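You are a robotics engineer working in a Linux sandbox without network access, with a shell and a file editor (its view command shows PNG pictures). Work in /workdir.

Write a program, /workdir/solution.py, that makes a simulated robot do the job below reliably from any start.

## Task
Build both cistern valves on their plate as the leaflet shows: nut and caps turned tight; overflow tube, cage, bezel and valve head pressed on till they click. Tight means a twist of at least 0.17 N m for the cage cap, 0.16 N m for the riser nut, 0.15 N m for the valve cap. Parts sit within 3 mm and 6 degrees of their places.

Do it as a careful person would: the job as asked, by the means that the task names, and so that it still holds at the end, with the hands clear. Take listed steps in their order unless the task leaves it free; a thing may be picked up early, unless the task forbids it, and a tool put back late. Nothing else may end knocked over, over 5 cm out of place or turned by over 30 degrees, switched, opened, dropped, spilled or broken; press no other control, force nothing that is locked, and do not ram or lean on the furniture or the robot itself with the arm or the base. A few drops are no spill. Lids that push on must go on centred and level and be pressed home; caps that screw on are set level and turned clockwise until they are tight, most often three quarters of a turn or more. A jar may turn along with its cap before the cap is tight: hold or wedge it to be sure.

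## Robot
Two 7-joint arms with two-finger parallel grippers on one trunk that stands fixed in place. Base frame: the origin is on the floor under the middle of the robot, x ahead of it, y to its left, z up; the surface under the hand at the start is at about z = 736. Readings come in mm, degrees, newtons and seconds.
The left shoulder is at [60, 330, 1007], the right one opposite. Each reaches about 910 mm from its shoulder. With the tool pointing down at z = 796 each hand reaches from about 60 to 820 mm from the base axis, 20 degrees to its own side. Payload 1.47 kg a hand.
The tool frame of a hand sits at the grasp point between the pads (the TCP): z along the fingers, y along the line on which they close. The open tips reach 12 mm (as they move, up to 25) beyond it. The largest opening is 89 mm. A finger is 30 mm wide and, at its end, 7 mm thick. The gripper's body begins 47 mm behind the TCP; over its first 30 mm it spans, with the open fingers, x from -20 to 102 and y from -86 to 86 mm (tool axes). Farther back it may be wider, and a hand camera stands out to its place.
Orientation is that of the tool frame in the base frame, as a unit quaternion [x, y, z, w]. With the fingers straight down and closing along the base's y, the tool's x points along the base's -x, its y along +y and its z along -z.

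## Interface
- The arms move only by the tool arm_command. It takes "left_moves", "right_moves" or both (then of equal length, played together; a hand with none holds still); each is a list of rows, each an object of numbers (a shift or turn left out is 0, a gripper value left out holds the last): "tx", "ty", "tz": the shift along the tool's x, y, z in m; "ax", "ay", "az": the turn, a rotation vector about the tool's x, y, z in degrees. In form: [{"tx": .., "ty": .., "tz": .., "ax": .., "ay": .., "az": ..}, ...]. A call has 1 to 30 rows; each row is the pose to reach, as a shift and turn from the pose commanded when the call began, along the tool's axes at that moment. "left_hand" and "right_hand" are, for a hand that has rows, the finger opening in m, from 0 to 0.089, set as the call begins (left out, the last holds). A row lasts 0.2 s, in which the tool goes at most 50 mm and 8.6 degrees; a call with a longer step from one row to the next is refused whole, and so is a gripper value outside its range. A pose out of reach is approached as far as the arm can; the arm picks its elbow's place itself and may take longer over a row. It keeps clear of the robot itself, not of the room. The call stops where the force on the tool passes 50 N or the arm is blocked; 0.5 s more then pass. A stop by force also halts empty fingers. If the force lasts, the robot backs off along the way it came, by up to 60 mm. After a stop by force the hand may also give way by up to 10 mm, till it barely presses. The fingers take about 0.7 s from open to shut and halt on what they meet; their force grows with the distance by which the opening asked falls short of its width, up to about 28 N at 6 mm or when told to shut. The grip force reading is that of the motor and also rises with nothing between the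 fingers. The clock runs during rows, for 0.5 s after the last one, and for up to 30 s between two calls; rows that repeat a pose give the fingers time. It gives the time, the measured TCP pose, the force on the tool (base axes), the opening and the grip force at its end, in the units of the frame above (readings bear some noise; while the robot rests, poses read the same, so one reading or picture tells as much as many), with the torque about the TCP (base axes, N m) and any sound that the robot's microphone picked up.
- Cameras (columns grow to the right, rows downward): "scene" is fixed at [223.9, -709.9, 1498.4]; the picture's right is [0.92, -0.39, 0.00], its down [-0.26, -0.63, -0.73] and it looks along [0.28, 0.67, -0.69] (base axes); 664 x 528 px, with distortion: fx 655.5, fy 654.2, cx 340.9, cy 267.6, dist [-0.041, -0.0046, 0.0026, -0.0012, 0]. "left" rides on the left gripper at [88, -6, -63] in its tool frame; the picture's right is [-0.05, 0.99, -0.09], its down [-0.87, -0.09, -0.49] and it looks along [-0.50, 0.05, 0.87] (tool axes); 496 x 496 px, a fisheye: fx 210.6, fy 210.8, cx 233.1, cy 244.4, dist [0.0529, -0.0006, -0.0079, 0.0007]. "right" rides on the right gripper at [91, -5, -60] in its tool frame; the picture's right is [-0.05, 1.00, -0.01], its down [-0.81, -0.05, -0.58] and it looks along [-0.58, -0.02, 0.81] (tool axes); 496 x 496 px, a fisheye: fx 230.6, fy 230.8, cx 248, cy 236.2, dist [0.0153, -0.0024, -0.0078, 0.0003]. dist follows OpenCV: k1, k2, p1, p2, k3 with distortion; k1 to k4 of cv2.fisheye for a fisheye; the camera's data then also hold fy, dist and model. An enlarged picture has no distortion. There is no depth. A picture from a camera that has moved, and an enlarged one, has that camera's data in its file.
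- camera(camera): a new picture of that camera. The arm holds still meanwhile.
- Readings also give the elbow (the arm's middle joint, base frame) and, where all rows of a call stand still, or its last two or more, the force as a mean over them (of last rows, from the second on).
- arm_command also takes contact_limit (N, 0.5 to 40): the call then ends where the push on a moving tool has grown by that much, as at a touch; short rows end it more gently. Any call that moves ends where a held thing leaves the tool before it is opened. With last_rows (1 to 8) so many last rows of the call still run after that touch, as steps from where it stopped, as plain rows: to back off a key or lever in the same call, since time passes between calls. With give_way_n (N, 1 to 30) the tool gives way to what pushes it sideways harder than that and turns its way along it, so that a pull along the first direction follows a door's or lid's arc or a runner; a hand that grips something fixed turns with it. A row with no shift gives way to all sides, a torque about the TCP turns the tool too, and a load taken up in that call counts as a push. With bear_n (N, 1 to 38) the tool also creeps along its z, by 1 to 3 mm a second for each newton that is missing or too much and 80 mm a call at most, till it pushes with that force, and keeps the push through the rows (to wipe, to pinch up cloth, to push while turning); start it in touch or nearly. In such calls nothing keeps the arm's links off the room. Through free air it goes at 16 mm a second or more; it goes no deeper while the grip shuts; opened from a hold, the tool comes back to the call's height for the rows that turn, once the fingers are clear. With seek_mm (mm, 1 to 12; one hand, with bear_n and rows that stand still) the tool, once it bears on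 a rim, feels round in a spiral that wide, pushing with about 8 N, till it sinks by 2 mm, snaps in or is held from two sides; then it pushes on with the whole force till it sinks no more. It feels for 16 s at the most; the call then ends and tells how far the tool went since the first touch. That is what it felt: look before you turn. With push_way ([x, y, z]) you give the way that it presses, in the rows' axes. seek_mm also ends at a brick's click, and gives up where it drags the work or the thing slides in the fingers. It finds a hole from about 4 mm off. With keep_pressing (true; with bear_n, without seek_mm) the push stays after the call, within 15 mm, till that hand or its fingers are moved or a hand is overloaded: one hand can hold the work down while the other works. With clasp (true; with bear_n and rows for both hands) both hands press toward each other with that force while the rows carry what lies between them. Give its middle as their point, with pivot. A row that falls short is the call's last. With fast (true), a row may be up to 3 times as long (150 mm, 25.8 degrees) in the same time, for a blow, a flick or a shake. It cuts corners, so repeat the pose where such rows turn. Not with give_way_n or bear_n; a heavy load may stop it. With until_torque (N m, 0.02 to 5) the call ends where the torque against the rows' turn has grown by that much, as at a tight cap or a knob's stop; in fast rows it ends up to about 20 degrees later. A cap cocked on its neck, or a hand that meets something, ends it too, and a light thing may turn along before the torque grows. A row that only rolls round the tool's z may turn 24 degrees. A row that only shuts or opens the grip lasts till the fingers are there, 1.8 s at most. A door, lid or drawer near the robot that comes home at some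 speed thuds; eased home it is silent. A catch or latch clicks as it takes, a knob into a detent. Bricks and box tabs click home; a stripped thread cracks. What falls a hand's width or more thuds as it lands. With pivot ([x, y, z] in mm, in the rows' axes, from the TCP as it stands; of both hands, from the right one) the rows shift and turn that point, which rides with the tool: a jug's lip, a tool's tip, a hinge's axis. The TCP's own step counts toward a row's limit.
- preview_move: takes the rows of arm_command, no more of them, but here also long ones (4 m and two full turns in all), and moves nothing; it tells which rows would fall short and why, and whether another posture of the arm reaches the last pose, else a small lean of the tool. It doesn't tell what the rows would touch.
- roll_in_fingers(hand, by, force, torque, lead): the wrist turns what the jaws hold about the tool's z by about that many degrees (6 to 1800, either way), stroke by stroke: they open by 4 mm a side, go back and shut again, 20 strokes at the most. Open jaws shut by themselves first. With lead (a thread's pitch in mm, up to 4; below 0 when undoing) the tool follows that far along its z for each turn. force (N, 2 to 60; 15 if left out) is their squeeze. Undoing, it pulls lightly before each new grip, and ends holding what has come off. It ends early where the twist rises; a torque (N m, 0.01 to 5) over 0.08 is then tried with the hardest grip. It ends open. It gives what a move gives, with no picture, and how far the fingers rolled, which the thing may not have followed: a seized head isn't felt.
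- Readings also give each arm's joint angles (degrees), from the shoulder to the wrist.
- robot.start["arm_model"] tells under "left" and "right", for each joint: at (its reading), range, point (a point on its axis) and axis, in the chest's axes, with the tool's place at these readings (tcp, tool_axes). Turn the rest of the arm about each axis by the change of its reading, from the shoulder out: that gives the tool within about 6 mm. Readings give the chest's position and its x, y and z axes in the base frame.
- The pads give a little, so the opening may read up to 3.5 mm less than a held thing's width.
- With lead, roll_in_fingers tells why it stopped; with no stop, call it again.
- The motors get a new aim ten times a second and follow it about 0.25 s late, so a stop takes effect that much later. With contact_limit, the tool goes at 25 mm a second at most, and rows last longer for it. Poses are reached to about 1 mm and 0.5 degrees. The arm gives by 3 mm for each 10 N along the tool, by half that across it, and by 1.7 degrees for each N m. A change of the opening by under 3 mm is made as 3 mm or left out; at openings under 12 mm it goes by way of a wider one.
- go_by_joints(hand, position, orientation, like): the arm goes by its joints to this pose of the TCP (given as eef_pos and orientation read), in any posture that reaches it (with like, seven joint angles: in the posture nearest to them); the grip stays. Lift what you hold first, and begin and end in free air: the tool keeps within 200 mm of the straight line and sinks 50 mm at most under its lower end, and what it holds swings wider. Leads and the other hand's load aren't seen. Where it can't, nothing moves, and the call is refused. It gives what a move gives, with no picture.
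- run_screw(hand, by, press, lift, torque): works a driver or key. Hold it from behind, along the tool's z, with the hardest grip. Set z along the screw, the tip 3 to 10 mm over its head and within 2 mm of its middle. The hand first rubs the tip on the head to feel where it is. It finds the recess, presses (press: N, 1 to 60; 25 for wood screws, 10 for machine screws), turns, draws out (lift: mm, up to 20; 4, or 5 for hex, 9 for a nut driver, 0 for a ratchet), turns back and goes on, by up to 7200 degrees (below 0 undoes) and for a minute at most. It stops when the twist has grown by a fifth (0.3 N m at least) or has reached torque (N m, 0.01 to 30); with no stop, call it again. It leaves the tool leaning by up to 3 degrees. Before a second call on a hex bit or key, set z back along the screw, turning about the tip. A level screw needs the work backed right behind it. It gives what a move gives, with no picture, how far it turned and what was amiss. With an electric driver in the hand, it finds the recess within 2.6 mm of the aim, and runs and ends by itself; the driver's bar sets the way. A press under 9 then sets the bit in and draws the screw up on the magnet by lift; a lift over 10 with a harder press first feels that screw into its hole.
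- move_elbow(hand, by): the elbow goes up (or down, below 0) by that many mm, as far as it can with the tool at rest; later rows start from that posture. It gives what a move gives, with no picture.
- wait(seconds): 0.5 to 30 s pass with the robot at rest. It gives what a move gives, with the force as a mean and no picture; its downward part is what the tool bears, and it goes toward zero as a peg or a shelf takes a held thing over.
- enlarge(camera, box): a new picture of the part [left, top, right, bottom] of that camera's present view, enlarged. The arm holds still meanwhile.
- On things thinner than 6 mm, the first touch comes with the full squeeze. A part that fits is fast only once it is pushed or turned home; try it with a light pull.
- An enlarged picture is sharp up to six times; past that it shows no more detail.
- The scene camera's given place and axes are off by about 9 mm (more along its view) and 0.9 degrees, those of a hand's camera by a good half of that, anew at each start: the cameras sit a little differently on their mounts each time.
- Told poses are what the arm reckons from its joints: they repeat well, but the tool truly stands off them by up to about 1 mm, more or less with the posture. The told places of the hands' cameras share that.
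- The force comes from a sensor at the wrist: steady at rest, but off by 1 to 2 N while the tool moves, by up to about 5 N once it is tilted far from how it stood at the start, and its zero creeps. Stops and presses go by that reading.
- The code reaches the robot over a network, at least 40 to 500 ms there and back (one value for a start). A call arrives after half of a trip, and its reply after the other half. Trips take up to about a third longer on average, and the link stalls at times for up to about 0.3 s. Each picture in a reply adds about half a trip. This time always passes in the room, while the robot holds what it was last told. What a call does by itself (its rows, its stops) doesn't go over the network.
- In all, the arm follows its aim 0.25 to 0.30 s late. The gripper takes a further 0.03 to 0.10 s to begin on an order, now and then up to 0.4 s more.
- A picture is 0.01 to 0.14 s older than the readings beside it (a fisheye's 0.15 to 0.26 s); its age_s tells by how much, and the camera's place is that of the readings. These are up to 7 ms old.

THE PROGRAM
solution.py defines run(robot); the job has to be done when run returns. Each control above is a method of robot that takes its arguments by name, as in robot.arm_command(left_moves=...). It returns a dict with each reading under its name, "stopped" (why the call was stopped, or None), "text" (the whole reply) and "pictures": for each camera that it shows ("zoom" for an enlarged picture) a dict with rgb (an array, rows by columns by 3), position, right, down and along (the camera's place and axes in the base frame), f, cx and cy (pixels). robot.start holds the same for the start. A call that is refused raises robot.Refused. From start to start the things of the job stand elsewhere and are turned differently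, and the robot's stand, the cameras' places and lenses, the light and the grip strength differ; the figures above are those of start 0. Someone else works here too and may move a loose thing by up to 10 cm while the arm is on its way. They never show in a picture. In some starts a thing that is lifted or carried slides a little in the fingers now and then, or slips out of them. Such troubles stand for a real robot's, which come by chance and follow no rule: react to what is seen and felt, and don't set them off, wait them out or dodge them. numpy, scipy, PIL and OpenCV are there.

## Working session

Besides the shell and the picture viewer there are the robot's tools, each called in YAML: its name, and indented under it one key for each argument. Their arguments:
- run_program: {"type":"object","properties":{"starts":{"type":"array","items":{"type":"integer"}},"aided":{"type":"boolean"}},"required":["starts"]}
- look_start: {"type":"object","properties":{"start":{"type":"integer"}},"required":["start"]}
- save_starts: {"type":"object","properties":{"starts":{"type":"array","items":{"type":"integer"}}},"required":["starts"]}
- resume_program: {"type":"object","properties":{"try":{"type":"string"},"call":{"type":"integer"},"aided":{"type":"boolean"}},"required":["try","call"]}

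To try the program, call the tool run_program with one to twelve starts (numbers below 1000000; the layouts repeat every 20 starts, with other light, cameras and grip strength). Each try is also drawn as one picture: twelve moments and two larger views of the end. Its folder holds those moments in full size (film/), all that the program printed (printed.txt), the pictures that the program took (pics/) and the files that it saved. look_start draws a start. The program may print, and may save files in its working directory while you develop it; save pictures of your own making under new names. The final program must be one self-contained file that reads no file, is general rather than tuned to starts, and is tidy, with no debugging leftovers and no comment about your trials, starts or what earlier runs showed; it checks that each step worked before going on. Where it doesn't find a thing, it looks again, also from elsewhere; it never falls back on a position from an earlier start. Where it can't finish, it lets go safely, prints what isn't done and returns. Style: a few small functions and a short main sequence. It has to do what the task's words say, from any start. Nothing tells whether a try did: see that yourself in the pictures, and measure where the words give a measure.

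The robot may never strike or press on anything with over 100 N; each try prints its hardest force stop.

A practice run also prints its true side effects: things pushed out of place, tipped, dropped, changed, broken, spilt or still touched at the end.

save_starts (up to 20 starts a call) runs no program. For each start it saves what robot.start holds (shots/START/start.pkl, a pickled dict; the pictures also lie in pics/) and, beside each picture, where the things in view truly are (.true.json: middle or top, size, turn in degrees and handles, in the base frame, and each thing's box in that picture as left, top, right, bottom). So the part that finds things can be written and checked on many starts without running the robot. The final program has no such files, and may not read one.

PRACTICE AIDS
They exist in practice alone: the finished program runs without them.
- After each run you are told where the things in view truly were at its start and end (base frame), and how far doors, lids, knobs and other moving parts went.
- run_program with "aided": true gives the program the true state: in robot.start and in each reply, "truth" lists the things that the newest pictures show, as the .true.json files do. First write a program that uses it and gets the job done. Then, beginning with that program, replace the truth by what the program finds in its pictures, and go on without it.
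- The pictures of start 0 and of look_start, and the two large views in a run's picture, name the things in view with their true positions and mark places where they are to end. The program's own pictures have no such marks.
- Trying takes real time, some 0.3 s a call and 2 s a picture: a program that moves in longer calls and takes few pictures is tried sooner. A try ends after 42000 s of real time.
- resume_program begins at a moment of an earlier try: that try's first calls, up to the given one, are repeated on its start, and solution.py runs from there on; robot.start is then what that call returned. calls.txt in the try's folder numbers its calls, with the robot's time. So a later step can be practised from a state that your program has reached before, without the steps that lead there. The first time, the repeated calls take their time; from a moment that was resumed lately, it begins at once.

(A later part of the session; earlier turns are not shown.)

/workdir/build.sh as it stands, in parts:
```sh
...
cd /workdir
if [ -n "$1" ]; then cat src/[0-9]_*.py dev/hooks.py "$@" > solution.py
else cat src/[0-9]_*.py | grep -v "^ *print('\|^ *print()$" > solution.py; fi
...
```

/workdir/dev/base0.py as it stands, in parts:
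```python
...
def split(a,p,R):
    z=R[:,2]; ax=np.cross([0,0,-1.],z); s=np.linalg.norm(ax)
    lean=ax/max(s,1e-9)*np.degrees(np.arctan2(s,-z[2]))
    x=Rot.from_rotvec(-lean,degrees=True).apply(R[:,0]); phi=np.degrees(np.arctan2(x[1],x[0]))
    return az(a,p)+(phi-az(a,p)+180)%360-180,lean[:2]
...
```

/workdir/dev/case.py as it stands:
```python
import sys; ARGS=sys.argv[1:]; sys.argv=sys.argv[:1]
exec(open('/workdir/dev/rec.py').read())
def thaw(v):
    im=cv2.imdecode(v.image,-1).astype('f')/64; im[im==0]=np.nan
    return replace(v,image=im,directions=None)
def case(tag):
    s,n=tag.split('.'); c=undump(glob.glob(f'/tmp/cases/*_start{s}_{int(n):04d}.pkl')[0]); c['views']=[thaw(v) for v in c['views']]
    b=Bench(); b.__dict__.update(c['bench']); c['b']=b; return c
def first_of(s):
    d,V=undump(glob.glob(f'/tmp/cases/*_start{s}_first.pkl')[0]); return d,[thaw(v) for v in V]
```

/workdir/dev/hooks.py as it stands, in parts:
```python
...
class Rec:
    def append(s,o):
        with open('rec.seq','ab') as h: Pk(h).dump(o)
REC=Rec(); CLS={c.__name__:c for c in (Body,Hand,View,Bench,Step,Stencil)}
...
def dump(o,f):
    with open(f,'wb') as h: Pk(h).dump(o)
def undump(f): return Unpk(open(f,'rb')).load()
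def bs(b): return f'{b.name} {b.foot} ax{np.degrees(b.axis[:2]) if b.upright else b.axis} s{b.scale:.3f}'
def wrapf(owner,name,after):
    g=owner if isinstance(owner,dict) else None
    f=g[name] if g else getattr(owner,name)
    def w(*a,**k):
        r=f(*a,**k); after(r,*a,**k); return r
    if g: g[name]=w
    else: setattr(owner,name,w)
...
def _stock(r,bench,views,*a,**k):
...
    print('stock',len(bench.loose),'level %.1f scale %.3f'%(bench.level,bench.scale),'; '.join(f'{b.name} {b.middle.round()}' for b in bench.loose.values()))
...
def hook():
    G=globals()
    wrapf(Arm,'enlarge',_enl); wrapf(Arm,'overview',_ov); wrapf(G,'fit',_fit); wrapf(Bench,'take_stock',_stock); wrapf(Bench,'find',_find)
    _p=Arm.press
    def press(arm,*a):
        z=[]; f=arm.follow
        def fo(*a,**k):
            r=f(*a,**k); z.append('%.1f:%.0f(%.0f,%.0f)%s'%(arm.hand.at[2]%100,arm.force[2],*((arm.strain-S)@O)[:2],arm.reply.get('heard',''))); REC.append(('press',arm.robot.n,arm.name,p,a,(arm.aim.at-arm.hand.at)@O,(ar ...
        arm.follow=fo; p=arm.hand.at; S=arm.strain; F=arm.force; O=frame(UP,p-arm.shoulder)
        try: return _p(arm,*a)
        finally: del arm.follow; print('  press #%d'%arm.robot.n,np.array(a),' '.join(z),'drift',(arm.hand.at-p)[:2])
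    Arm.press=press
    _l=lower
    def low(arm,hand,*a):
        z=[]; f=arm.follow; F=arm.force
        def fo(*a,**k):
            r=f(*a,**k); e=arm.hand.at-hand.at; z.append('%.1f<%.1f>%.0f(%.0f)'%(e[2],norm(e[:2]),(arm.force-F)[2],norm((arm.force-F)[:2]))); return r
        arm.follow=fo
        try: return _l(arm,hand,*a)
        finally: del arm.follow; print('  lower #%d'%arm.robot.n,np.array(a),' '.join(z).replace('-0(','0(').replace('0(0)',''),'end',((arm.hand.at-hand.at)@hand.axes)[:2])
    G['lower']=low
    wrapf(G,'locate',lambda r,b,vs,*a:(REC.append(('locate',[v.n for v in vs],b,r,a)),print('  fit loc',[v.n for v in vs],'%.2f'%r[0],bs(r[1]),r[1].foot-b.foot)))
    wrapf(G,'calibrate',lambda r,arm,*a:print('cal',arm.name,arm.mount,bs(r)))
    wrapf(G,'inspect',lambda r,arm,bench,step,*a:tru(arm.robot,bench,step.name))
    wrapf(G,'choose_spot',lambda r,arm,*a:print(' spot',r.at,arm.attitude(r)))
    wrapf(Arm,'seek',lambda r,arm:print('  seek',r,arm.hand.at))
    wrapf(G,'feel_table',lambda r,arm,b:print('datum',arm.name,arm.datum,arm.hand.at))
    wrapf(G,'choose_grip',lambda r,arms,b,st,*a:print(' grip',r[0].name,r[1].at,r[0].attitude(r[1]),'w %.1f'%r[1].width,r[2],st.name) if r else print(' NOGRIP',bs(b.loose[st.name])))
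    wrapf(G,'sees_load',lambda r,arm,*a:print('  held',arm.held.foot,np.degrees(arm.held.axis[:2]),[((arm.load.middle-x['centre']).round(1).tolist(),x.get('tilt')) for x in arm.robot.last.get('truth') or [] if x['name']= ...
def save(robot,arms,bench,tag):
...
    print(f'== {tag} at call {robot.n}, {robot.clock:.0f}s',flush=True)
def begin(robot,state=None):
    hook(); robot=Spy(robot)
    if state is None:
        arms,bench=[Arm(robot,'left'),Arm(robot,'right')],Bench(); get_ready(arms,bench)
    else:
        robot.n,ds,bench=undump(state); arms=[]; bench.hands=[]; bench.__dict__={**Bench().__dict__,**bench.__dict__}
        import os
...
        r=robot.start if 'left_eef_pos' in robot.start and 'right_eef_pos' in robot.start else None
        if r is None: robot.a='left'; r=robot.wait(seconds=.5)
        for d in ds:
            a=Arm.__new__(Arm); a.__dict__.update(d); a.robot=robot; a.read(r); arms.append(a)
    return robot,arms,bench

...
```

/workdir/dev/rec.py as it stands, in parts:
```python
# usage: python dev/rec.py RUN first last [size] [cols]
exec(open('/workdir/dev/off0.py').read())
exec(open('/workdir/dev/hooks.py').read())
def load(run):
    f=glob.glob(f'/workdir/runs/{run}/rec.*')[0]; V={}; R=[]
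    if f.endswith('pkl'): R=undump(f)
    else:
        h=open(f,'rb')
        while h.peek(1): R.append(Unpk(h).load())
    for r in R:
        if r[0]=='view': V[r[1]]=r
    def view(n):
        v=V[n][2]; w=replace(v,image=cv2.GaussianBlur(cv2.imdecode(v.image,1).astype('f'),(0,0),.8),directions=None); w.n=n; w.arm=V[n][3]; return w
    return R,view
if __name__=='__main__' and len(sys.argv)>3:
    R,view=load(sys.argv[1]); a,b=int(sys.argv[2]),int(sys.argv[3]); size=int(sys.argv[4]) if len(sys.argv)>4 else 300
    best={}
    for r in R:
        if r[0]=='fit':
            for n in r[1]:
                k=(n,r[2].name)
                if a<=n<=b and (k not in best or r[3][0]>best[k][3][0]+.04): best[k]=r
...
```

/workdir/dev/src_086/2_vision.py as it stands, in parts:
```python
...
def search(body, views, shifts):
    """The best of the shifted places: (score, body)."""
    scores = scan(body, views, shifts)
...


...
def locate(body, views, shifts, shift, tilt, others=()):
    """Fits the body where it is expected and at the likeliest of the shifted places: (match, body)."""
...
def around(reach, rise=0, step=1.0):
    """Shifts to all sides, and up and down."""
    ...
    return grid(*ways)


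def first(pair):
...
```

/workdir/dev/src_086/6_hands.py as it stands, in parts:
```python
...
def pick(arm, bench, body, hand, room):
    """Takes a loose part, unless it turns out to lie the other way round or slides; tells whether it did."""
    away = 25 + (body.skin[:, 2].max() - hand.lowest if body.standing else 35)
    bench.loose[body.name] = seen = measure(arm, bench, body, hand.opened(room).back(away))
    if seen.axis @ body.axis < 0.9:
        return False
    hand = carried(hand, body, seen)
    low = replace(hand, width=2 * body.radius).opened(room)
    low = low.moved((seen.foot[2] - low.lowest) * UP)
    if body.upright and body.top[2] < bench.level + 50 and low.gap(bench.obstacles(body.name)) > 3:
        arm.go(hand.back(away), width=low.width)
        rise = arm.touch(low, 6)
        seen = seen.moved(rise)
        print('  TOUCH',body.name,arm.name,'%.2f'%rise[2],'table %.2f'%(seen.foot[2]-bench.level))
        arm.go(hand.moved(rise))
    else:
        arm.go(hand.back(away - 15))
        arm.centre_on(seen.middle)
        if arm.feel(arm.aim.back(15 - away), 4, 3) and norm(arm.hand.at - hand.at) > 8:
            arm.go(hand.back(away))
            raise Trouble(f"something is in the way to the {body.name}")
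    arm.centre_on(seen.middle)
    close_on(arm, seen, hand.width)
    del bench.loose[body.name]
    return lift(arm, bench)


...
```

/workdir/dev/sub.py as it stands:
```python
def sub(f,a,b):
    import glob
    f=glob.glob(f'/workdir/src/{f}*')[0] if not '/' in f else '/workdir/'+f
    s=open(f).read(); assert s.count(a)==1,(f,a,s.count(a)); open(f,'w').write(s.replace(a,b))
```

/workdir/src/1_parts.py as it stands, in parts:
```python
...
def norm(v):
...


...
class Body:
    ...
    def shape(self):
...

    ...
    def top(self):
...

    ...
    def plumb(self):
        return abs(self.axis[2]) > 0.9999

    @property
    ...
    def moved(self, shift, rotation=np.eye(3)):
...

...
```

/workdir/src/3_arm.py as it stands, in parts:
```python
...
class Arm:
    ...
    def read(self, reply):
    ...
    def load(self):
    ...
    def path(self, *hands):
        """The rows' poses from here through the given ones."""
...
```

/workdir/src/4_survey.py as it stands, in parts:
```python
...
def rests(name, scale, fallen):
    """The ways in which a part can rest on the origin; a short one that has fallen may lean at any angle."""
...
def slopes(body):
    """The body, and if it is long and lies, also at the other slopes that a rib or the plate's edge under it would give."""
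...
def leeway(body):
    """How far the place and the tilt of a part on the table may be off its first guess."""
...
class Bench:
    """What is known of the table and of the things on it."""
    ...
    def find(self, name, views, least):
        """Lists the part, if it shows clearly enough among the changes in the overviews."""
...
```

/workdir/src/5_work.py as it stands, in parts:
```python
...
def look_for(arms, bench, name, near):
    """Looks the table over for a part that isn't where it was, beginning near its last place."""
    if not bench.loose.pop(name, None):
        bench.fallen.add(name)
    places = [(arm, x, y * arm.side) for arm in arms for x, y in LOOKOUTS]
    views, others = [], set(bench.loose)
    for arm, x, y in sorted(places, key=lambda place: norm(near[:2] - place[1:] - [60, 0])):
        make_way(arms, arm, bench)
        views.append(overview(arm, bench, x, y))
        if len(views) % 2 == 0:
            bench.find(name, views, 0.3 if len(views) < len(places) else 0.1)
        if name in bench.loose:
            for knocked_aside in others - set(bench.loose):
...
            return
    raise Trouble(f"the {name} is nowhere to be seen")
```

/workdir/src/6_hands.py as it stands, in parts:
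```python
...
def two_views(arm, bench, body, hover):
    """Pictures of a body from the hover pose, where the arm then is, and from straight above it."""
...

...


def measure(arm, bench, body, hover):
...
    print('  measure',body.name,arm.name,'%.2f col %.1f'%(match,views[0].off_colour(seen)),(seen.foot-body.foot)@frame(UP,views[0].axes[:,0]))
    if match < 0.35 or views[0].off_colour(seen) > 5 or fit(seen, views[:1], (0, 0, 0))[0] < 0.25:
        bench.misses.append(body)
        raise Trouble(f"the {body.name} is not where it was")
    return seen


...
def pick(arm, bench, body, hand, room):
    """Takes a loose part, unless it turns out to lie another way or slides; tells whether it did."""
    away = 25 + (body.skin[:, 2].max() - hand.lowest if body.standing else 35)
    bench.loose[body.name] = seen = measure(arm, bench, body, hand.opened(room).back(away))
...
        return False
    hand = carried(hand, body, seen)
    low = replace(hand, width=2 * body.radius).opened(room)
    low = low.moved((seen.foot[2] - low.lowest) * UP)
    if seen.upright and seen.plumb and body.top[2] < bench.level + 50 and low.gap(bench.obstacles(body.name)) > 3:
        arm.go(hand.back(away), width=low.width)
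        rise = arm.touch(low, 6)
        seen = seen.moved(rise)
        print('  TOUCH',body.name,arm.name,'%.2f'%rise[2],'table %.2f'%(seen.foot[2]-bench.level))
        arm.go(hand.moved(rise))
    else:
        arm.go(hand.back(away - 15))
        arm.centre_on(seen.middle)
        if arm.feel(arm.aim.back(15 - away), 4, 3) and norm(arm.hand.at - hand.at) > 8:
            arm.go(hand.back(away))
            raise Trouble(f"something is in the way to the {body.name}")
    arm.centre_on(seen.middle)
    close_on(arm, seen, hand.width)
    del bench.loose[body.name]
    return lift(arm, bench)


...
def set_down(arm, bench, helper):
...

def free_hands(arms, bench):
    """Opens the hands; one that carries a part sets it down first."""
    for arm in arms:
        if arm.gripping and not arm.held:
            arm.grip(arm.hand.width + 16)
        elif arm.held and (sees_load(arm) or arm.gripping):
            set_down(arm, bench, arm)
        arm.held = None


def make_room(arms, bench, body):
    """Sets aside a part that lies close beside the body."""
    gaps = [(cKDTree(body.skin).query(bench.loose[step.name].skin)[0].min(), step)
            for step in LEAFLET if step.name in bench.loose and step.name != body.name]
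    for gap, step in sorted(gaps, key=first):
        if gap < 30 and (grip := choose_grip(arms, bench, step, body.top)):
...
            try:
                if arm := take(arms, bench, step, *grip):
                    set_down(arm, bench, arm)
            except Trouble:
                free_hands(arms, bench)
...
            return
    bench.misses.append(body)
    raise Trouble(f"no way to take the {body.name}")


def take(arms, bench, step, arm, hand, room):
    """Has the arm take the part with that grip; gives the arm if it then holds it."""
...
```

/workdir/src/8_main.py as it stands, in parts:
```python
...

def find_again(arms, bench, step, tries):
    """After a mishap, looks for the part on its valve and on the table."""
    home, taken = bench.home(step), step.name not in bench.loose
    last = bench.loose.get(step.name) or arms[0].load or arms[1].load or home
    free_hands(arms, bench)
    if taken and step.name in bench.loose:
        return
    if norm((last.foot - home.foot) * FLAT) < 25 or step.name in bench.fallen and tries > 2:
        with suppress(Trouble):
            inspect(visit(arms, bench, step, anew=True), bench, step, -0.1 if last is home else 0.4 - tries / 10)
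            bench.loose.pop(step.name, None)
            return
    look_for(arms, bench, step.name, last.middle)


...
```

```bash
cd /workdir && cat > /tmp/e5.py <<'E'
exec(open('/workdir/dev/sub.py').read())
sub('1_','abs(self.axis[2]) > 0.999\n','abs(self.axis[2]) > 0.9999\n')
sub('5_','''                bench.fallen.add(knocked_aside)
                bench.find(knocked_aside, views, 0.3)
''','''                look_for(arms, bench, knocked_aside, near)
''')
sub('6_','''def measure(arm, bench, body, hover):
    """Where exactly a loose part is, and after a fall which way round."""
    views, shifts = two_views(arm, bench, body, hover), around(9, 0 if body.standing else 6)
    poses = slopes(body) + slopes(body.reversed) * (body.name in bench.fallen and not (body.upright and body.shape.symmetric))
    match, seen = max((locate(pose, views, shifts, (2, 2, 2), leeway(body)[1]) for pose in poses),
                      key=lambda found: found[0] + 0.06 * found[1].upright)
''','''def other_poses(body, views):
    """The likeliest other ways in which a fallen part may lie at its place."""
    if body.long:
        return slopes(body.reversed)
    poses = [pose.moved(body.middle - pose.middle) for pose in rests(body.name, body.scale, True)]
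    found = sorted((search(pose, views, around(7, 9, 1.4)) for pose in poses), key=first, reverse=True)
    return [pose for rank, (_, pose) in enumerate(found) if rank < 6 or pose.plumb]


def measure(arm, bench, body, hover):
    """Where exactly a loose part is, and after a fall how it lies."""
    views = two_views(arm, bench, body, hover)
    poses = slopes(body) + (other_poses(body, views) if body.name in bench.fallen else [])
    fits = [locate(pose, views, around(9, 0 if pose.plumb else 6), (2, 2, 2), leeway(pose)[1]) for pose in poses]
    match, seen = max(fits, key=lambda found: found[0] + 0.06 * found[1].upright + 0.06 * found[1].plumb)
''')
sub('6_','''    if seen.axis @ body.axis < 0.9:
''','''    if seen.axis @ body.axis < 0.98:
''')
sub('6_','''unless it turns out to lie the other way round or slides''','''unless it turns out to lie another way or slides''')
sub('6_','''    if body.upright and body.top[2] < bench.level + 50 and''','''    if seen.upright and seen.plumb and body.top[2] < bench.level + 50 and''')
sub('6_','''            if arm := take(arms, bench, step, *grip):
                set_down(arm, bench, arm)
            return
''','''            bench.fallen.add(step.name)
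            try:
                if arm := take(arms, bench, step, *grip):
                    set_down(arm, bench, arm)
            except Trouble:
                free_hands(arms, bench)
                look_for(arms, bench, step.name, body.middle)
            return
''')
import glob
s=open(glob.glob('/workdir/src/8_*')[0]).read(); fh=s[s.index('def free_hands'):s.index('def find_again')]
sub('8_',fh,''); sub('6_','def make_room(',fh+'def make_room(')
sub('dev/hooks.py',"wrapf(Bench,'take_stock',_stock)","wrapf(Bench,'take_stock',_stock); wrapf(Bench,'find',_find)")
sub('dev/hooks.py',"def hook():","""def _find(r,bench,name,views,least):
    REC.append(('stock',[v.n for v in views],dict(bench.__dict__,loose=dict(bench.loose),fitted=dict(bench.fitted),first_views=[])))
    print('find',len(views),bs(bench.loose[name]) if name in bench.loose else None)
def hook():""")
sub('dev/hooks.py',"""fitted=dict(bench.fitted))))
    print('stock'""","""fitted=dict(bench.fitted),first_views=[])))
    dump([replace(v,image=cv2.imencode('.png',np.nan_to_num(np.clip(v.image*64,1,65000)).astype('u2'))[1],directions=None) for v in views],'first.pkl')
    print('stock'""")
sub('dev/hooks.py',"""    dump((robot.n,[{k:v for k,v in a.__dict__.items() if k not in('robot','reply')} for a in arms],bench),f'state{robot.n}.pkl')
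""","""    F,bench.first_views=bench.first_views,[]
    dump((robot.n,[{k:v for k,v in a.__dict__.items() if k not in('robot','reply')} for a in arms],bench),f'state{robot.n}.pkl'); bench.first_views=F
""")
sub('dev/hooks.py',"""        r=robot.start if""","""        import os
        if os.path.exists(f:=os.path.dirname(state)+'/first.pkl'):
            for v in undump(f):
                im=cv2.imdecode(v.image,-1).astype('f')/64; im[im==0]=np.nan; bench.first_views.append(replace(v,image=im))
        r=robot.start if""")
E
python /tmp/e5.py; cat > dev/remeasure.py <<'E'
exec(open('/workdir/dev/case.py').read())
import io,contextlib
tl=lambda x:np.degrees(np.arccos(np.clip(x.axis[2],-1,1)))
for RUN in ARGS:
    R,view=load(RUN); TR={r[1]:r[4] for r in R if r[0]=='view'}; fallen=set(); G={}; n=0
    for r in R:
        if r[0]=='stock': fallen=set(r[2]['fallen'])
        if r[0]=='locate' and len(r[1])==2 and len(r[4])==3 and r[2].name in fallen: G.setdefault(tuple(r[1]),[]).append(r)
    for ns,rs in G.items():
        body=rs[0][2]; old=max((r[3] for r in rs),key=lambda f:f[0]+.06*f[1].upright); V=[view(k) for k in ns]
        if old[0]>.7 and old[1].upright and body.name!='cone washer' and (n:=n+1)%4: continue
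        T=[x for k in ns for x in TR[k] or [] if x['name']==body.name]; b=Bench(); b.fallen={body.name}; two_views=lambda *a:V
        class arm: name=''
        o=io.StringIO(); t0=time.time()
        with contextlib.redirect_stdout(o):
            try: x=measure(arm,b,body,None)
            except Trouble: x=None
        print(RUN[-3:],ns[0],body.name,'T%.0f t%s'%(norm((body.middle-T[0]['centre'])[:2]),T[0].get('tilt')) if T else '?','old %.2f t%.0f'%(old[0],tl(old[1])),'new',o.getvalue().split(' col')[0][-4:],'NONE' if x is None else 't%.0f'%tl(x),'%.0fs'%(time.time()-t0),
          'same' if x is not None and old[0]>.35 and norm(x.middle-old[1].middle)<1.5 and x.axis@old[1].axis>.997 else '',flush=True)
E
(timeout 560 python dev/remeasure.py 088_start135 088_start126 088_start133 > /tmp/o1 2>&1 & timeout 560 python dev/remeasure.py 088_start137 088_start136 088_start134 >/tmp/o2 2>&1; wait); cat /tmp/o1 /tmp/o2 | grep -c same; cat /tmp/o1 /tmp/o2 | grep -v same
```

```text
93
135 192 cone washer T438 t32 old 0.01 t0 new 0.01 NONE 6s 
135 233 cone washer T193 t32 old 0.37 t90 new 0.37 NONE 6s 
135 259 cone washer T168 t32 old 0.18 t0 new 0.43 NONE 3s 
135 288 cone washer T187 t32 old 0.30 t107 new 0.49 t15 6s 
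135 313 cone washer T147 t32 old 0.42 t91 new 0.42 NONE 6s 
135 846 half flush float T8 t25 old 0.28 t0 new 0.81 t25 3s 
135 1286 riser nut ? old 0.10 t83 new 0.02 NONE 6s 
135 1822 valve head ? old 0.18 t98 new 0.23 NONE 8s 
135 1890 valve head ? old 0.01 t82 new 0.01 NONE 6s 
135 1992 cage cap T3 t7 old 0.52 t0 new 0.69 t9 8s 
135 2077 cage cap T3 t7 old 0.51 t0 new 0.76 t8 8s 
135 2408 diaphragm T172 t130 old 0.42 t128 new 0.59 t12 5s 
135 2439 diaphragm T177 t130 old 0.48 t119 new 0.51 t180 5s 
135 2647 button bezel T4 t23 old 0.39 t0 new 0.66 t21 6s 
135 2842 centre button T41 t90 old 0.32 t0 new 0.56 NONE 3s 
135 2901 centre button T3 t12 old 0.42 t0 new 0.79 t12 3s 
135 2953 centre button T494 t13 old 0.01 t85 new 0.01 NONE 2s 
135 3030 centre button T1 t13 old 0.43 t0 new 0.61 t15 3s 
135 3073 centre button T262 t13 old 0.01 t86 new 0.01 NONE 2s 
126 1668 float spacer T82 t0 old 0.41 t0 new 0.41 NONE 3s 
126 1869 full flush float T2 t18 old 0.34 t0 new 0.81 t18 3s 
126 1950 full flush float T2 t18 old 0.28 t0 new 0.87 t17 3s 
126 3197 ring button T1680 t90 old 0.28 t87 new 0.13 NONE 3s 
126 3263 ring button T1886 t90 old 0.28 t76 new 0.37 t62 3s 
126 3293 ring button T1697 t90 old 0.28 t88 new 0.15 NONE 3s 
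126 3377 ring button T1358 t90 old 0.43 t93 new 0.35 NONE 3s 
126 3406 ring button T1614 t90 old 0.20 t89 new 0.34 NONE 4s 
133 579 overflow tube T218 t94 old 0.28 t98 new 0.28 NONE 4s 
133 1948 button bezel T1 t161 old 0.33 t0 new 0.67 t163 7s 
133 2024 button bezel T2 t161 old 0.43 t0 new 0.70 t163 7s 
133 2032 button bezel T3 t161 old 0.46 t0 new 0.67 t164 7s 
137 1560 float stop T332 t30 old 0.40 t92 new 0.31 NONE 4s 
137 1638 float stop T1 t30 old 0.35 t0 new 0.75 t29 3s 
137 1680 float stop T268 t30 old 0.32 t90 new 0.22 NONE 3s 
137 1705 float stop T132 t30 old 0.43 t93 new 0.38 t16 3s 
137 1730 float stop T265 t30 old 0.38 t93 new 0.16 NONE 4s 
137 1850 full flush float T247 t19 old 0.43 t91 new 0.43 NONE 3s 
137 1925 full flush float T71 t19 old 0.42 t93 new 0.16 NONE 3s 
137 2043 full flush float T76 t19 old 0.54 t102 new 0.46 t78 2s 
137 2137 full flush float T6 t18 old 0.38 t0 new 0.84 t19 4s 
137 2156 full flush float T1 t18 old 0.38 t0 new 0.87 t19 3s 
137 2180 full flush float T2 t18 old 0.37 t0 new 0.70 t19 3s 
137 2199 full flush float T1 t18 old 0.38 t0 new 0.87 t19 3s 
137 2219 full flush float T1 t18 old 0.38 t0 new 0.86 t19 3s 
137 2243 full flush float T2 t18 old 0.38 t0 new 0.86 t19 4s 
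137 2347 full flush float T65 t18 old 0.37 t92 new 0.30 NONE 4s 
137 2397 fill float T1 t90 old 0.86 t90 new 0.78 t91 3s 
137 2842 button bezel T13 t90 old 0.43 t92 new 0.73 t90 8s 
137 2973 valve cap ? old 0.40 t0 new 0.83 t155 5s 
137 3051 valve cap ? old 0.40 t0 new 0.77 t154 5s 
137 3173 ring button T511 t90 old 0.02 t98 new 0.01 NONE 3s 
137 3213 ring button T301 t90 old 0.48 t92 new 0.48 t91 3s 
137 3245 ring button T457 t90 old 0.42 t93 new 0.31 NONE 3s 
137 3268 ring button T301 t90 old 0.33 t88 new 0.39 NONE 3s 
137 3295 ring button T457 t90 old 0.33 t88 new 0.43 NONE 3s 
136 755 riser pipe T1121 t92 old 0.35 t0 new 0.35 NONE 0s 
136 786 riser pipe T895 t92 old 0.32 t91 new 0.32 NONE 2s 
136 969 half flush float T4 t18 old 0.30 t0 new 0.84 t18 3s 
136 993 half flush float T4 t18 old 0.26 t0 new 0.89 t18 3s 
136 2224 valve head ? old 0.19 t95 new 0.36 t90 8s 
136 2941 ring button T334 t0 old 0.29 t89 new 0.11 NONE 3s 
134 239 cone washer T75 t90 old 0.02 t0 new 0.02 NONE 6s 
134 264 cone washer T310 t90 old 0.35 t91 new 0.35 t90 5s 
134 293 cone washer T426 t90 old 0.38 t91 new 0.34 NONE 6s 
134 339 cone washer T79 t90 old 0.02 t86 new 0.01 NONE 6s 
134 364 cone washer T270 t90 old 0.34 t90 new 0.27 NONE 6s 
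134 422 outlet seal T18 t0 old 0.12 t0 new 0.35 NONE 6s 
134 873 riser nut ? old 0.39 t92 new 0.39 NONE 7s 
134 923 riser nut ? old 0.02 t98 new 0.02 NONE 6s 
134 945 riser nut ? old 0.32 t91 new 0.22 NONE 6s 
134 969 riser nut ? old 0.32 t90 new 0.34 NONE 7s 
134 1026 riser nut ? old 0.02 t83 new 0.01 NONE 6s 
134 2234 ring button T622 t180 old 0.02 t94 new 0.02 NONE 3s 
134 2256 ring button T175 t180 old 0.38 t92 new 0.31 NONE 4s 
```

```bash
cd /workdir; ls; ls src dev; wc -l src/*.py solution.py; cat build.sh; ls runs | tail -30
```

```text
build.sh
dev
mont.py
pics
runs
shots
solution.py
src
start0
truth.py
dev:
base0.py
cal0.py
cal1.pkl
case.py
cases.py
core0.py
det0.py
det1.py
drops.py
ends.py
final_083.py
final_086.py
fitprof.py
gr.py
hooks.py
insp.py
leaf.py
log.sh
m_a.py
m_b.py
m_d.py
m_ready.py
m_rub.py
m_x.py
m_y.py
mont.py
nut.py
off0.py
oldcal.pkl
oldcal.py
prof.py
prof0.py
rec.py
refind.py
reg.py
relook.py
remeasure.py
s.sh
spots.py
src_086
st.sh
stale.py
stat.py
state.py
stitch0.py
sub.py
sum.py
surv.py
tr.py
tw.py
two.py
view.py
w.sh
wash.py

src:
1_parts.py
2_vision.py
3_arm.py
4_survey.py
5_work.py
6_hands.py
7_fit.py
8_main.py
   324 src/1_parts.py
   152 src/2_vision.py
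   328 src/3_arm.py
   204 src/4_survey.py
   142 src/5_work.py
   301 src/6_hands.py
   241 src/7_fit.py
    96 src/8_main.py
  1715 solution.py
  3503 total
#!/bin/bash
# build.sh [dev main file]
cd /workdir
if [ -n "$1" ]; then cat src/[0-9]_*.py dev/hooks.py "$@" > solution.py
else cat src/[0-9]_*.py | grep -v "^ *print('\|^ *print()$" > solution.py; fi
python -c "import runpy; runpy.run_path('/workdir/solution.py')" && wc -l solution.py
085_start82
085_start83
085_start84
085_start85
085_start86
085_start87
085_start88
085_start89
085_start90
086_start120
086_start121
086_start122
086_start123
086_start124
086_start125
086_start126
086_start127
086_start128
086_start129
087_start126
088_start124
088_start126
088_start130
088_start131
088_start132
088_start133
088_start134
088_start135
088_start136
088_start137
```

```bash
cd /workdir; cat src/7_*.py src/8_*.py
```

```text
# ---------------------------------------------------------------- fitting

def lower(arm, hand, end, *careful):
    """Feels down to a height above the hand's pose; tells if it touched.

    Near the careful heights it goes step by step, steering out the arm's wavering and yielding to side forces.
    """
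    rest = arm.force
    while (height := arm.aim.at[2] - hand.at[2]) > end + 0.1:
        goal = max([end] + [min(z + 2.5, height - 0.9) for z in careful if height > z - 3.5])
        push = (arm.force - rest) * FLAT
        give = unit(push) * np.clip(0.4 * norm(push) - 0.25, 0, 0.6)
        hand = hand.moved(give)
        steer = give + 0.7 * (hand.at - arm.hand.at) * FLAT
        if arm.feel(arm.aim.moved(steer + (goal - height) * UP), 3, 3) or arm.force[2] > rest[2] + 2.5:
            return True
    return False


def lowest_way(bench, step, hand, wanted):
    """How near the hand can come to the wanted height above its pose without meeting the step's valve."""
    stack, least = np.vstack([other.skin for other in bench.stack(bench.home(step))]), 0.5 if step.push > 4 else 1.5
    return next((z for z in np.arange(wanted, 100, 0.5) if hand.moved(z * UP).gap(stack) > least), 100)


def centre_over(arm, bench, step):
    """Brings the held part just over its post; gives the hand's pose with the part at home."""
    home, post = bench.home(step), bench.fitted[step.post]
    hover = approach(arm, bench, home)[1].moved((entry(bench, home) + 20) * UP)
    views = two_views(arm, bench, post, hover)
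    match, seen = locate(post, views, around(4), (2, 2, 2), 0.4 * (post.height > 80), bench.stack(post))
    print('  measure',post.name,arm.name,'%.2f'%match,(seen.foot-post.foot)@frame(UP,views[0].axes[:,0]))
    if not sees_load(arm):
        raise Trouble(f"the {step.name} has slipped")
    if match < 0.33:
        raise Trouble(f"the {post.name} cannot be made out")
    bench.recentre(seen)
    home = bench.home(step)
    hand = carried(arm.hand, arm.load, home)
    arm.go(hand.moved((entry(bench, home) + 4.5) * UP))
    return hand


def put_on(arm, bench, step):
    """Pushes the held part down its post as far as the hand can go."""
    hand = centre_over(arm, bench, step)
    if step.name == "cone washer":
        return put_washer_on(arm, bench, step, hand)
    home, post = bench.home(step), bench.fitted[step.post]
    low, mouth = lowest_way(bench, step, hand, -4), post.top[2] - home.foot[2] - step.neck * bench.scale
    while lower(arm, hand, low, entry(bench, home), mouth, step.rest) and not arm.shut:
        height = arm.hand.at[2] - hand.at[2]
        if height < step.rest + np.clip((mouth - step.rest) / 2, 2.5, 7):
            arm.press(min(step.push, 28), hand.at[2] + low)
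            break
        if height < low + 3:
            break
        if not arm.seek():
            raise Trouble(f"the {step.name} does not go on")
        hand = hand.moved((arm.aim.at - hand.at) * FLAT)
    if arm.shut:
        raise Trouble(f"the {step.name} has slipped")
    print(' put_on',step.name,arm.load.foot-home.foot,'low',low)
    release(arm, 30 + step.hold)


def put_washer_on(arm, bench, step, hand):
    """The washer drags on the inlet while it is squeezed, so it is only started on it, and then pushed from above."""
    home = bench.home(step)
    rise = entry(bench, home)
    if lower(arm, hand, rise - 12, rise):
        arm.press(step.push, hand.at[2] + rise - 12)
    arm.flattens(2 * home.radius)
    print(' washer w %.1f of %.1f'%(arm.hand.width,2*home.radius),arm.load.foot-home.foot-rise*UP)
    if not sees_load(arm) or arm.load.top[2] > home.foot[2] + rise + 1:
        arm.go(hand.moved((rise + 20) * UP))
        set_down(arm, bench, arm)
        raise Trouble(f"the {step.name} caught on the inlet")
    release(arm, 30 + step.hold)
    push_on_top(arm, bench, step, home.moved(rise * UP))


def inspect(arm, bench, step, lead=-0.1):
    """Where on its valve the part now sits; its outline must have that lead over the edges that it would hide."""
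    home, post = bench.home(step), bench.fitted[step.post]
    home = home.moved((home.middle - post.top)[2] * post.axis * FLAT)
    rise = entry(bench, home) + 2
    span = np.clip(120 - home.height, 10, rise)
    view = arm.look(home.moved(span / 2 * UP), 6 + span / 3)
    match, seen = locate(home, [view], np.outer(np.arange(-3, rise, 0.5), post.axis), (1, 1, 3), 2, bench.stack(home))
    hidden = fit(post, [view], (1, 1, 1), 0, [Stencil(seen), *bench.stack(post)])[0]
    print(' after %.2f col %.1f'%(match,view.off_colour(seen, bench.stack(home))),seen.foot-home.foot,arm.name,step.name,'hid %.2f'%hidden)
    if match - 0.03 * view.off_colour(seen, bench.stack(home)) ** 2 < max(0.2, hidden + lead):
        raise Trouble(f"the {step.name} is not on its valve")
    return replace(home, foot=home.foot * FLAT + seen.foot * UP)


def push_on_top(arm, bench, step, body):
    """Presses a part down with the fingertips on its rim, crosswise to how they were, which levels a cocked one."""
    rim = body.scale * body.shape.corner[body.shape.corner[:, 1] == body.shape.height, 0]
    width, points = 2 * rim.min() - 3 if step.clicks else rim.min() + rim.max() + 0.5, bench.beside(body)
    hands = [Hand(body.top, pointing_down(angle), width).back(fingertip(width)) for angle in range(0, 360, 15)]
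    hand = easiest(arm, hands, points, arm.hand.axes[:, 1])
    low = lowest_way(bench, step, hand, bench.home(step).foot[2] - body.foot[2] - 4)
    travel(arm, bench, hand.moved(10 * UP))
    if lower(arm, hand, low, 0, low + 4):
        arm.press(step.push + 4, hand.at[2] + low)
    arm.feel(arm.aim.moved(4 * UP), 8, 2)
    arm.grip(2 * body.radius + 10)
    arm.go(hand.moved((40 + max(0, entry(bench, body) - body.height)) * UP))


def push_cage(arm, bench):
    """Presses the cage down by its sides, when its top is covered."""
    cage = bench.fitted["valve cage"]
    hands = [grip_on(cage, 0.5 * cage.height, angle, 55, (0, 0, 12)).opened(14) for angle in range(0, 360, 10)]
    hand = easiest(arm, hands, bench.obstacles(cage.name))
    travel(arm, bench, hand.back(50))
    arm.feel(hand, 4, 4)
    arm.take_hold(cage.middle, hand.width - 14)
    arm.press(36, hand.at[2] - 7)
    arm.grip(hand.width)
    arm.go(hand.back(50))


def steady(arms, bench, cap):
    """Grips the valve head from the side, as the riser would turn with the cap; gives the arm that does."""
    head = bench.fitted["valve head"]
    arm = min(arms, key=lambda arm: arm.side * (bench.fitted["seat"].foot - head.foot)[1])
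    hands = [grip_on(head, 0.9 * head.height, -angle * arm.side, 90, (0, 0, 7)).opened(16) for angle in (70, 80, 90)]
    hand = easiest(arm, hands, bench.beside(cap))
    make_way(arms, arm, bench)
    travel(arm, bench, hand.back(45))
    match, seen = locate(head, [arm.look(head)], around(4) @ hand.axes.T, (1, 0.1, 1), 0, [cap, *bench.stack(head)])
    print(' steady',match,seen.foot-head.foot,arm.reply[arm.name+'_joint angles'])
    if match < 0.3 or arm.feel(hand.moved((seen.foot - head.foot) * [1, 1, 0.5]), 5, 4):
        raise Trouble("the valve head cannot be held")
    arm.take_hold(seen.middle, hand.width - 16)
    return arm


def strokes(arms, bench, step):
    """The longest easy clockwise stroke on a cap or nut: (arm, the hand's first pose, degrees)."""
    body, points, options = bench.home(step), bench.obstacles(step.name), []
    points = points[norm(points - body.middle) < 350]
    overhang = entry(bench, body) - body.height  # of the post, which the leaning hand has to reach past
    for arm, lean in itertools.product(arms, (0, 30, 35, 40, 47, 55)):
        depth = min(13, 100 - overhang) if lean else step.hold * body.scale - 1
        hands = [grip_on(body, depth, angle, lean) for angle in range(360, 0, -10)]
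        costs = np.array(2 * [effort(arm, hand.opened(10), points) for hand in hands])
        slacks = 2 * [arm.slack(hand) for hand in hands]  # the wrist may flip over in a leaning stroke, which costs reach
        for i, n in itertools.product(range(36), range(3, 19)):
            extra = 80 + lean / 2 + 100 * (slacks[i] < 50 or slacks[i + n] < 175) if lean else 0
            options.append((costs[i:i + n + 1].max() / 2 + 600 / n + extra, arm, hands[i], 10 * n))
    cost, *choice = min(options, key=first)
    if cost == np.inf:
        raise Trouble(f"no way to turn the {body.name}")
    return choice


def turned(hand, centre, start, end):
    """Poses that turn the hand clockwise, between two angles, down the thread through the centre."""
    angles = np.linspace(start, end, int(abs(end - start) / 8.2) + 2)[1:]
    return [hand.moved(-centre).moved(centre - PITCH * angle / 360 * UP, turn(-angle * UP)) for angle in angles]


def dry_stroke(arm, start, centre, stroke):
    """Turns the open hand through the stroke and back; gives how its readings drift with the angle."""
    angles, readings = np.linspace(0, stroke, stroke // 25 + 2), [arm.wrench(centre)]
    for begin, end in zip(angles, angles[1:]):
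        arm.follow(turned(start, centre, begin, end))
        readings.append(arm.wrench(centre))
    arm.follow(turned(start, centre, stroke, 0) + [start])
    return make_interp_spline(angles, readings - readings[0], 1)


def wind(arm, centre, stroke, torque, rest, drift):
    """Turns what the fingers hold through a stroke, or until it is tight: (degrees, the twist if tight, else 0).

    The hand bears down and shifts with any side force, which could lever the valve out of its snap fit.
    Friction builds up along a stroke, so a twist that is only a little past the torque counts only early in it.
    """
    done = firm = slow = 0
    felt, clicks = arm.wrench(centre) - rest, arm.clicks
    while done < stroke and firm < 10 and arm.clicks == clicks and not arm.fell_short:
        shift = 0.2 * (felt[:3] - 8 * UP)
        hand, centre = arm.aim.moved(shift), centre + shift
        stopped = arm.follow(turned(hand, centre, 0, 2 if slow else min(24, stroke - done)), until_torque=0.13 + slow / 5)
        done += wrap(bearing(hand.axes[:, 1]) - bearing(arm.aim.axes[:, 1])) + 1e-3
        felt = arm.wrench(centre) - rest - drift(done)
        firm += (felt[3] > torque + 0.05) + 10 * (felt[3] > torque + 0.2)
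        slow = 5 if stopped else max(slow - 1, felt[3] > torque - 0.05)
        print(' %.0f:%.2f(%.0f,%.0f)'%(done,felt[3],norm(felt[:2]),felt[2]),end='')
    print()
    return done, felt[3] * (felt[3] > torque + 0.2 or firm >= 10 and done < 60)


def screw(arms, bench, step, body):
    """Turns a cap or nut down, stroke by stroke, until it is tight."""
    arm, last, stroke = strokes(arms, bench, step)
    print(' strokes',arm.name,arm.attitude(last),stroke)
    make_way(arms, arm, bench)
    start, clicks = last.opened(10).moved(body.foot - bench.home(step).foot), arm.clicks
    travel(arm, bench, start.moved(20 * UP))
    arm.feel(start, 3, 4)
    match, seen = locate(body, [arm.look(body)], around(3), (1.5, 1, 1), 0, bench.stack(body))
    centre = (seen if match > 0.35 else body).middle
    start = start.moved((centre - body.middle) * FLAT)
    drift = dry_stroke(arm, start, centre, stroke)
    for _ in range(3000 // stroke + 2):
        if norm(arm.aim.at - start.at) > 2:
            raise Trouble(f"the {arm.name} hand did not get to the {step.name}")
        rest = arm.wrench(centre)
        centre = arm.take_hold(centre, last.width)
        done, twist = wind(arm, centre, stroke, step.torque, rest, drift)
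        arm.follow([replace(arm.aim, at=arm.hand.at)])
        arm.grip(start.width)
        if arm.clicks < clicks:
            raise Trouble("a snap fit came loose")
        if twist:
            print(f"The {step.name} is tight at {twist:.2f} N m.")
            return arm.go(arm.aim.moved(40 * UP))
        start = start.moved(-min(PITCH * done / 360, start.at[2] - last.at[2]) * UP)
        arm.follow(turned(start, centre, done, 0) + [start])
    raise Trouble(f"the {step.name} does not get tight")


def tighten(arms, bench, step, body):
    """Screws a cap or nut tight, with the other hand's help where it takes that."""
    if step.post != "valve head":
        return screw(arms, bench, step, body)
    holder = steady(arms, bench, body)
    bench.hands = [holder.hand]
    try:
        return screw([arm for arm in arms if arm is not holder], bench, step, body)
    finally:
        bench.hands = []
        holder.grip(holder.hand.width + 16)
        holder.go(holder.aim.back(120))


# ---------------------------------------------------------------- the job

def visit(arms, bench, step, anew=False):
    """Has a hand over the part's place, if need be anew from another side; gives its arm."""
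    home = bench.home(step)
    for arm in arms * (not anew):
        if norm((arm.hand.at - home.foot) * FLAT) < 25 and arm.hand.axes[2, 2] < -0.99 and arm.hand.width > 2 * home.radius:
            return arm
    arm = nearest(arms, home)
    place = home.foot + (max(entry(bench, home), home.height + step.rest) + 50) * UP
    hands = [Hand(place, pointing_down(angle), 2 * home.radius + 10) for angle in range(0, 360, 15)]
    make_way(arms, arm, bench)
    travel(arm, bench, easiest(arm, hands, bench.beside(home), arm.hand.axes[:, 1] * anew))
    return arm


def make_click(arms, bench, step):
    """Presses on the snap fits of the step's valve in turn while a click is missing, or was undone by a pop."""
    stack = [body.name for body in bench.stack(bench.home(step))]
    below = [other for other in LEAFLET if other.clicks and other.name in stack]
    for suspect in 3 * ([step] * step.clicks + (below[1:] or below)):
        if sum(arm.clicks for arm in arms) >= bench.clicks + step.clicks:
            return
        arm = visit(arms, bench, step)
        if suspect.name == "valve cage" and suspect is not step:
            push_cage(arm, bench)
        else:
            push_on_top(arm, bench, suspect, bench.home(suspect).moved(suspect.rest * UP))
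    if sum(arm.clicks for arm in arms) < bench.clicks + step.clicks:
        print(f"A click is missing at the {step.name}.")


def settle(arms, bench, step):
    """Sees how the part sits on its valve, and presses or turns it home."""
    home = bench.home(step)
    body = inspect(visit(arms, bench, step), bench, step)
    for _ in range(0 if step.clicks or step.torque else 3):
        if body.foot[2] > home.foot[2] + 2.5:
            push_on_top(visit(arms, bench, step), bench, step, body)
            body = inspect(visit(arms, bench, step), bench, step)
    if body.foot[2] < home.foot[2] + step.rest + 5:
        make_click(arms, bench, step)
        if step.torque:
            tighten(arms, bench, step, body)
    return body if body.foot[2] < home.foot[2] + 2.5 and not step.torque else inspect(visit(arms, bench, step), bench, step)


def find_again(arms, bench, step, tries):
    """After a mishap, looks for the part on its valve and on the table."""
    home, taken = bench.home(step), step.name not in bench.loose
    last = bench.loose.get(step.name) or arms[0].load or arms[1].load or home
    free_hands(arms, bench)
    if taken and step.name in bench.loose:
        return
    if norm((last.foot - home.foot) * FLAT) < 25 or step.name in bench.fallen and tries > 2:
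        with suppress(Trouble):
            inspect(visit(arms, bench, step, anew=True), bench, step, -0.1 if last is home else 0.4 - tries / 10)
            bench.loose.pop(step.name, None)
            return
    look_for(arms, bench, step.name, last.middle)


def install(arms, bench, step):
    """Gets one part from the table to its place, with several tries."""
    for tries in range(7):
        try:
            if tries:
                find_again(arms, bench, step, tries)
            if step.name in bench.loose:
                put_on(fetch(arms, bench, step), bench, step)
            body, home = settle(arms, bench, step), bench.home(step)
            if body.foot[2] < home.foot[2] + 5:
                bench.fitted[step.name], bench.clicks = home, sum(arm.clicks for arm in arms)
                return
            print(f"The {step.name} sits too high.")
            if not step.torque or body.foot[2] > home.foot[2] + step.rest + 5:
                bench.loose[step.name] = body
                put_on(fetch(arms, bench, step), bench, step)
        except (Trouble, arms[0].robot.Refused) as trouble:
            print(f"At the {step.name}: {trouble}.")
    raise Trouble(f"the {step.name} could not be fitted")


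def run(robot):
    arms, bench = [Arm(robot, "left"), Arm(robot, "right")], Bench()
    try:
        get_ready(arms, bench)
        for step in LEAFLET:
            install(arms, bench, step)
    except (Trouble, robot.Refused) as trouble:
        print(f"Stopped: {trouble}. Not fitted:", ", ".join(s.name for s in LEAFLET if s.name not in bench.fitted))
    with suppress(Trouble, robot.Refused):
        free_hands(arms, bench)
        make_way(arms, None, bench)
```

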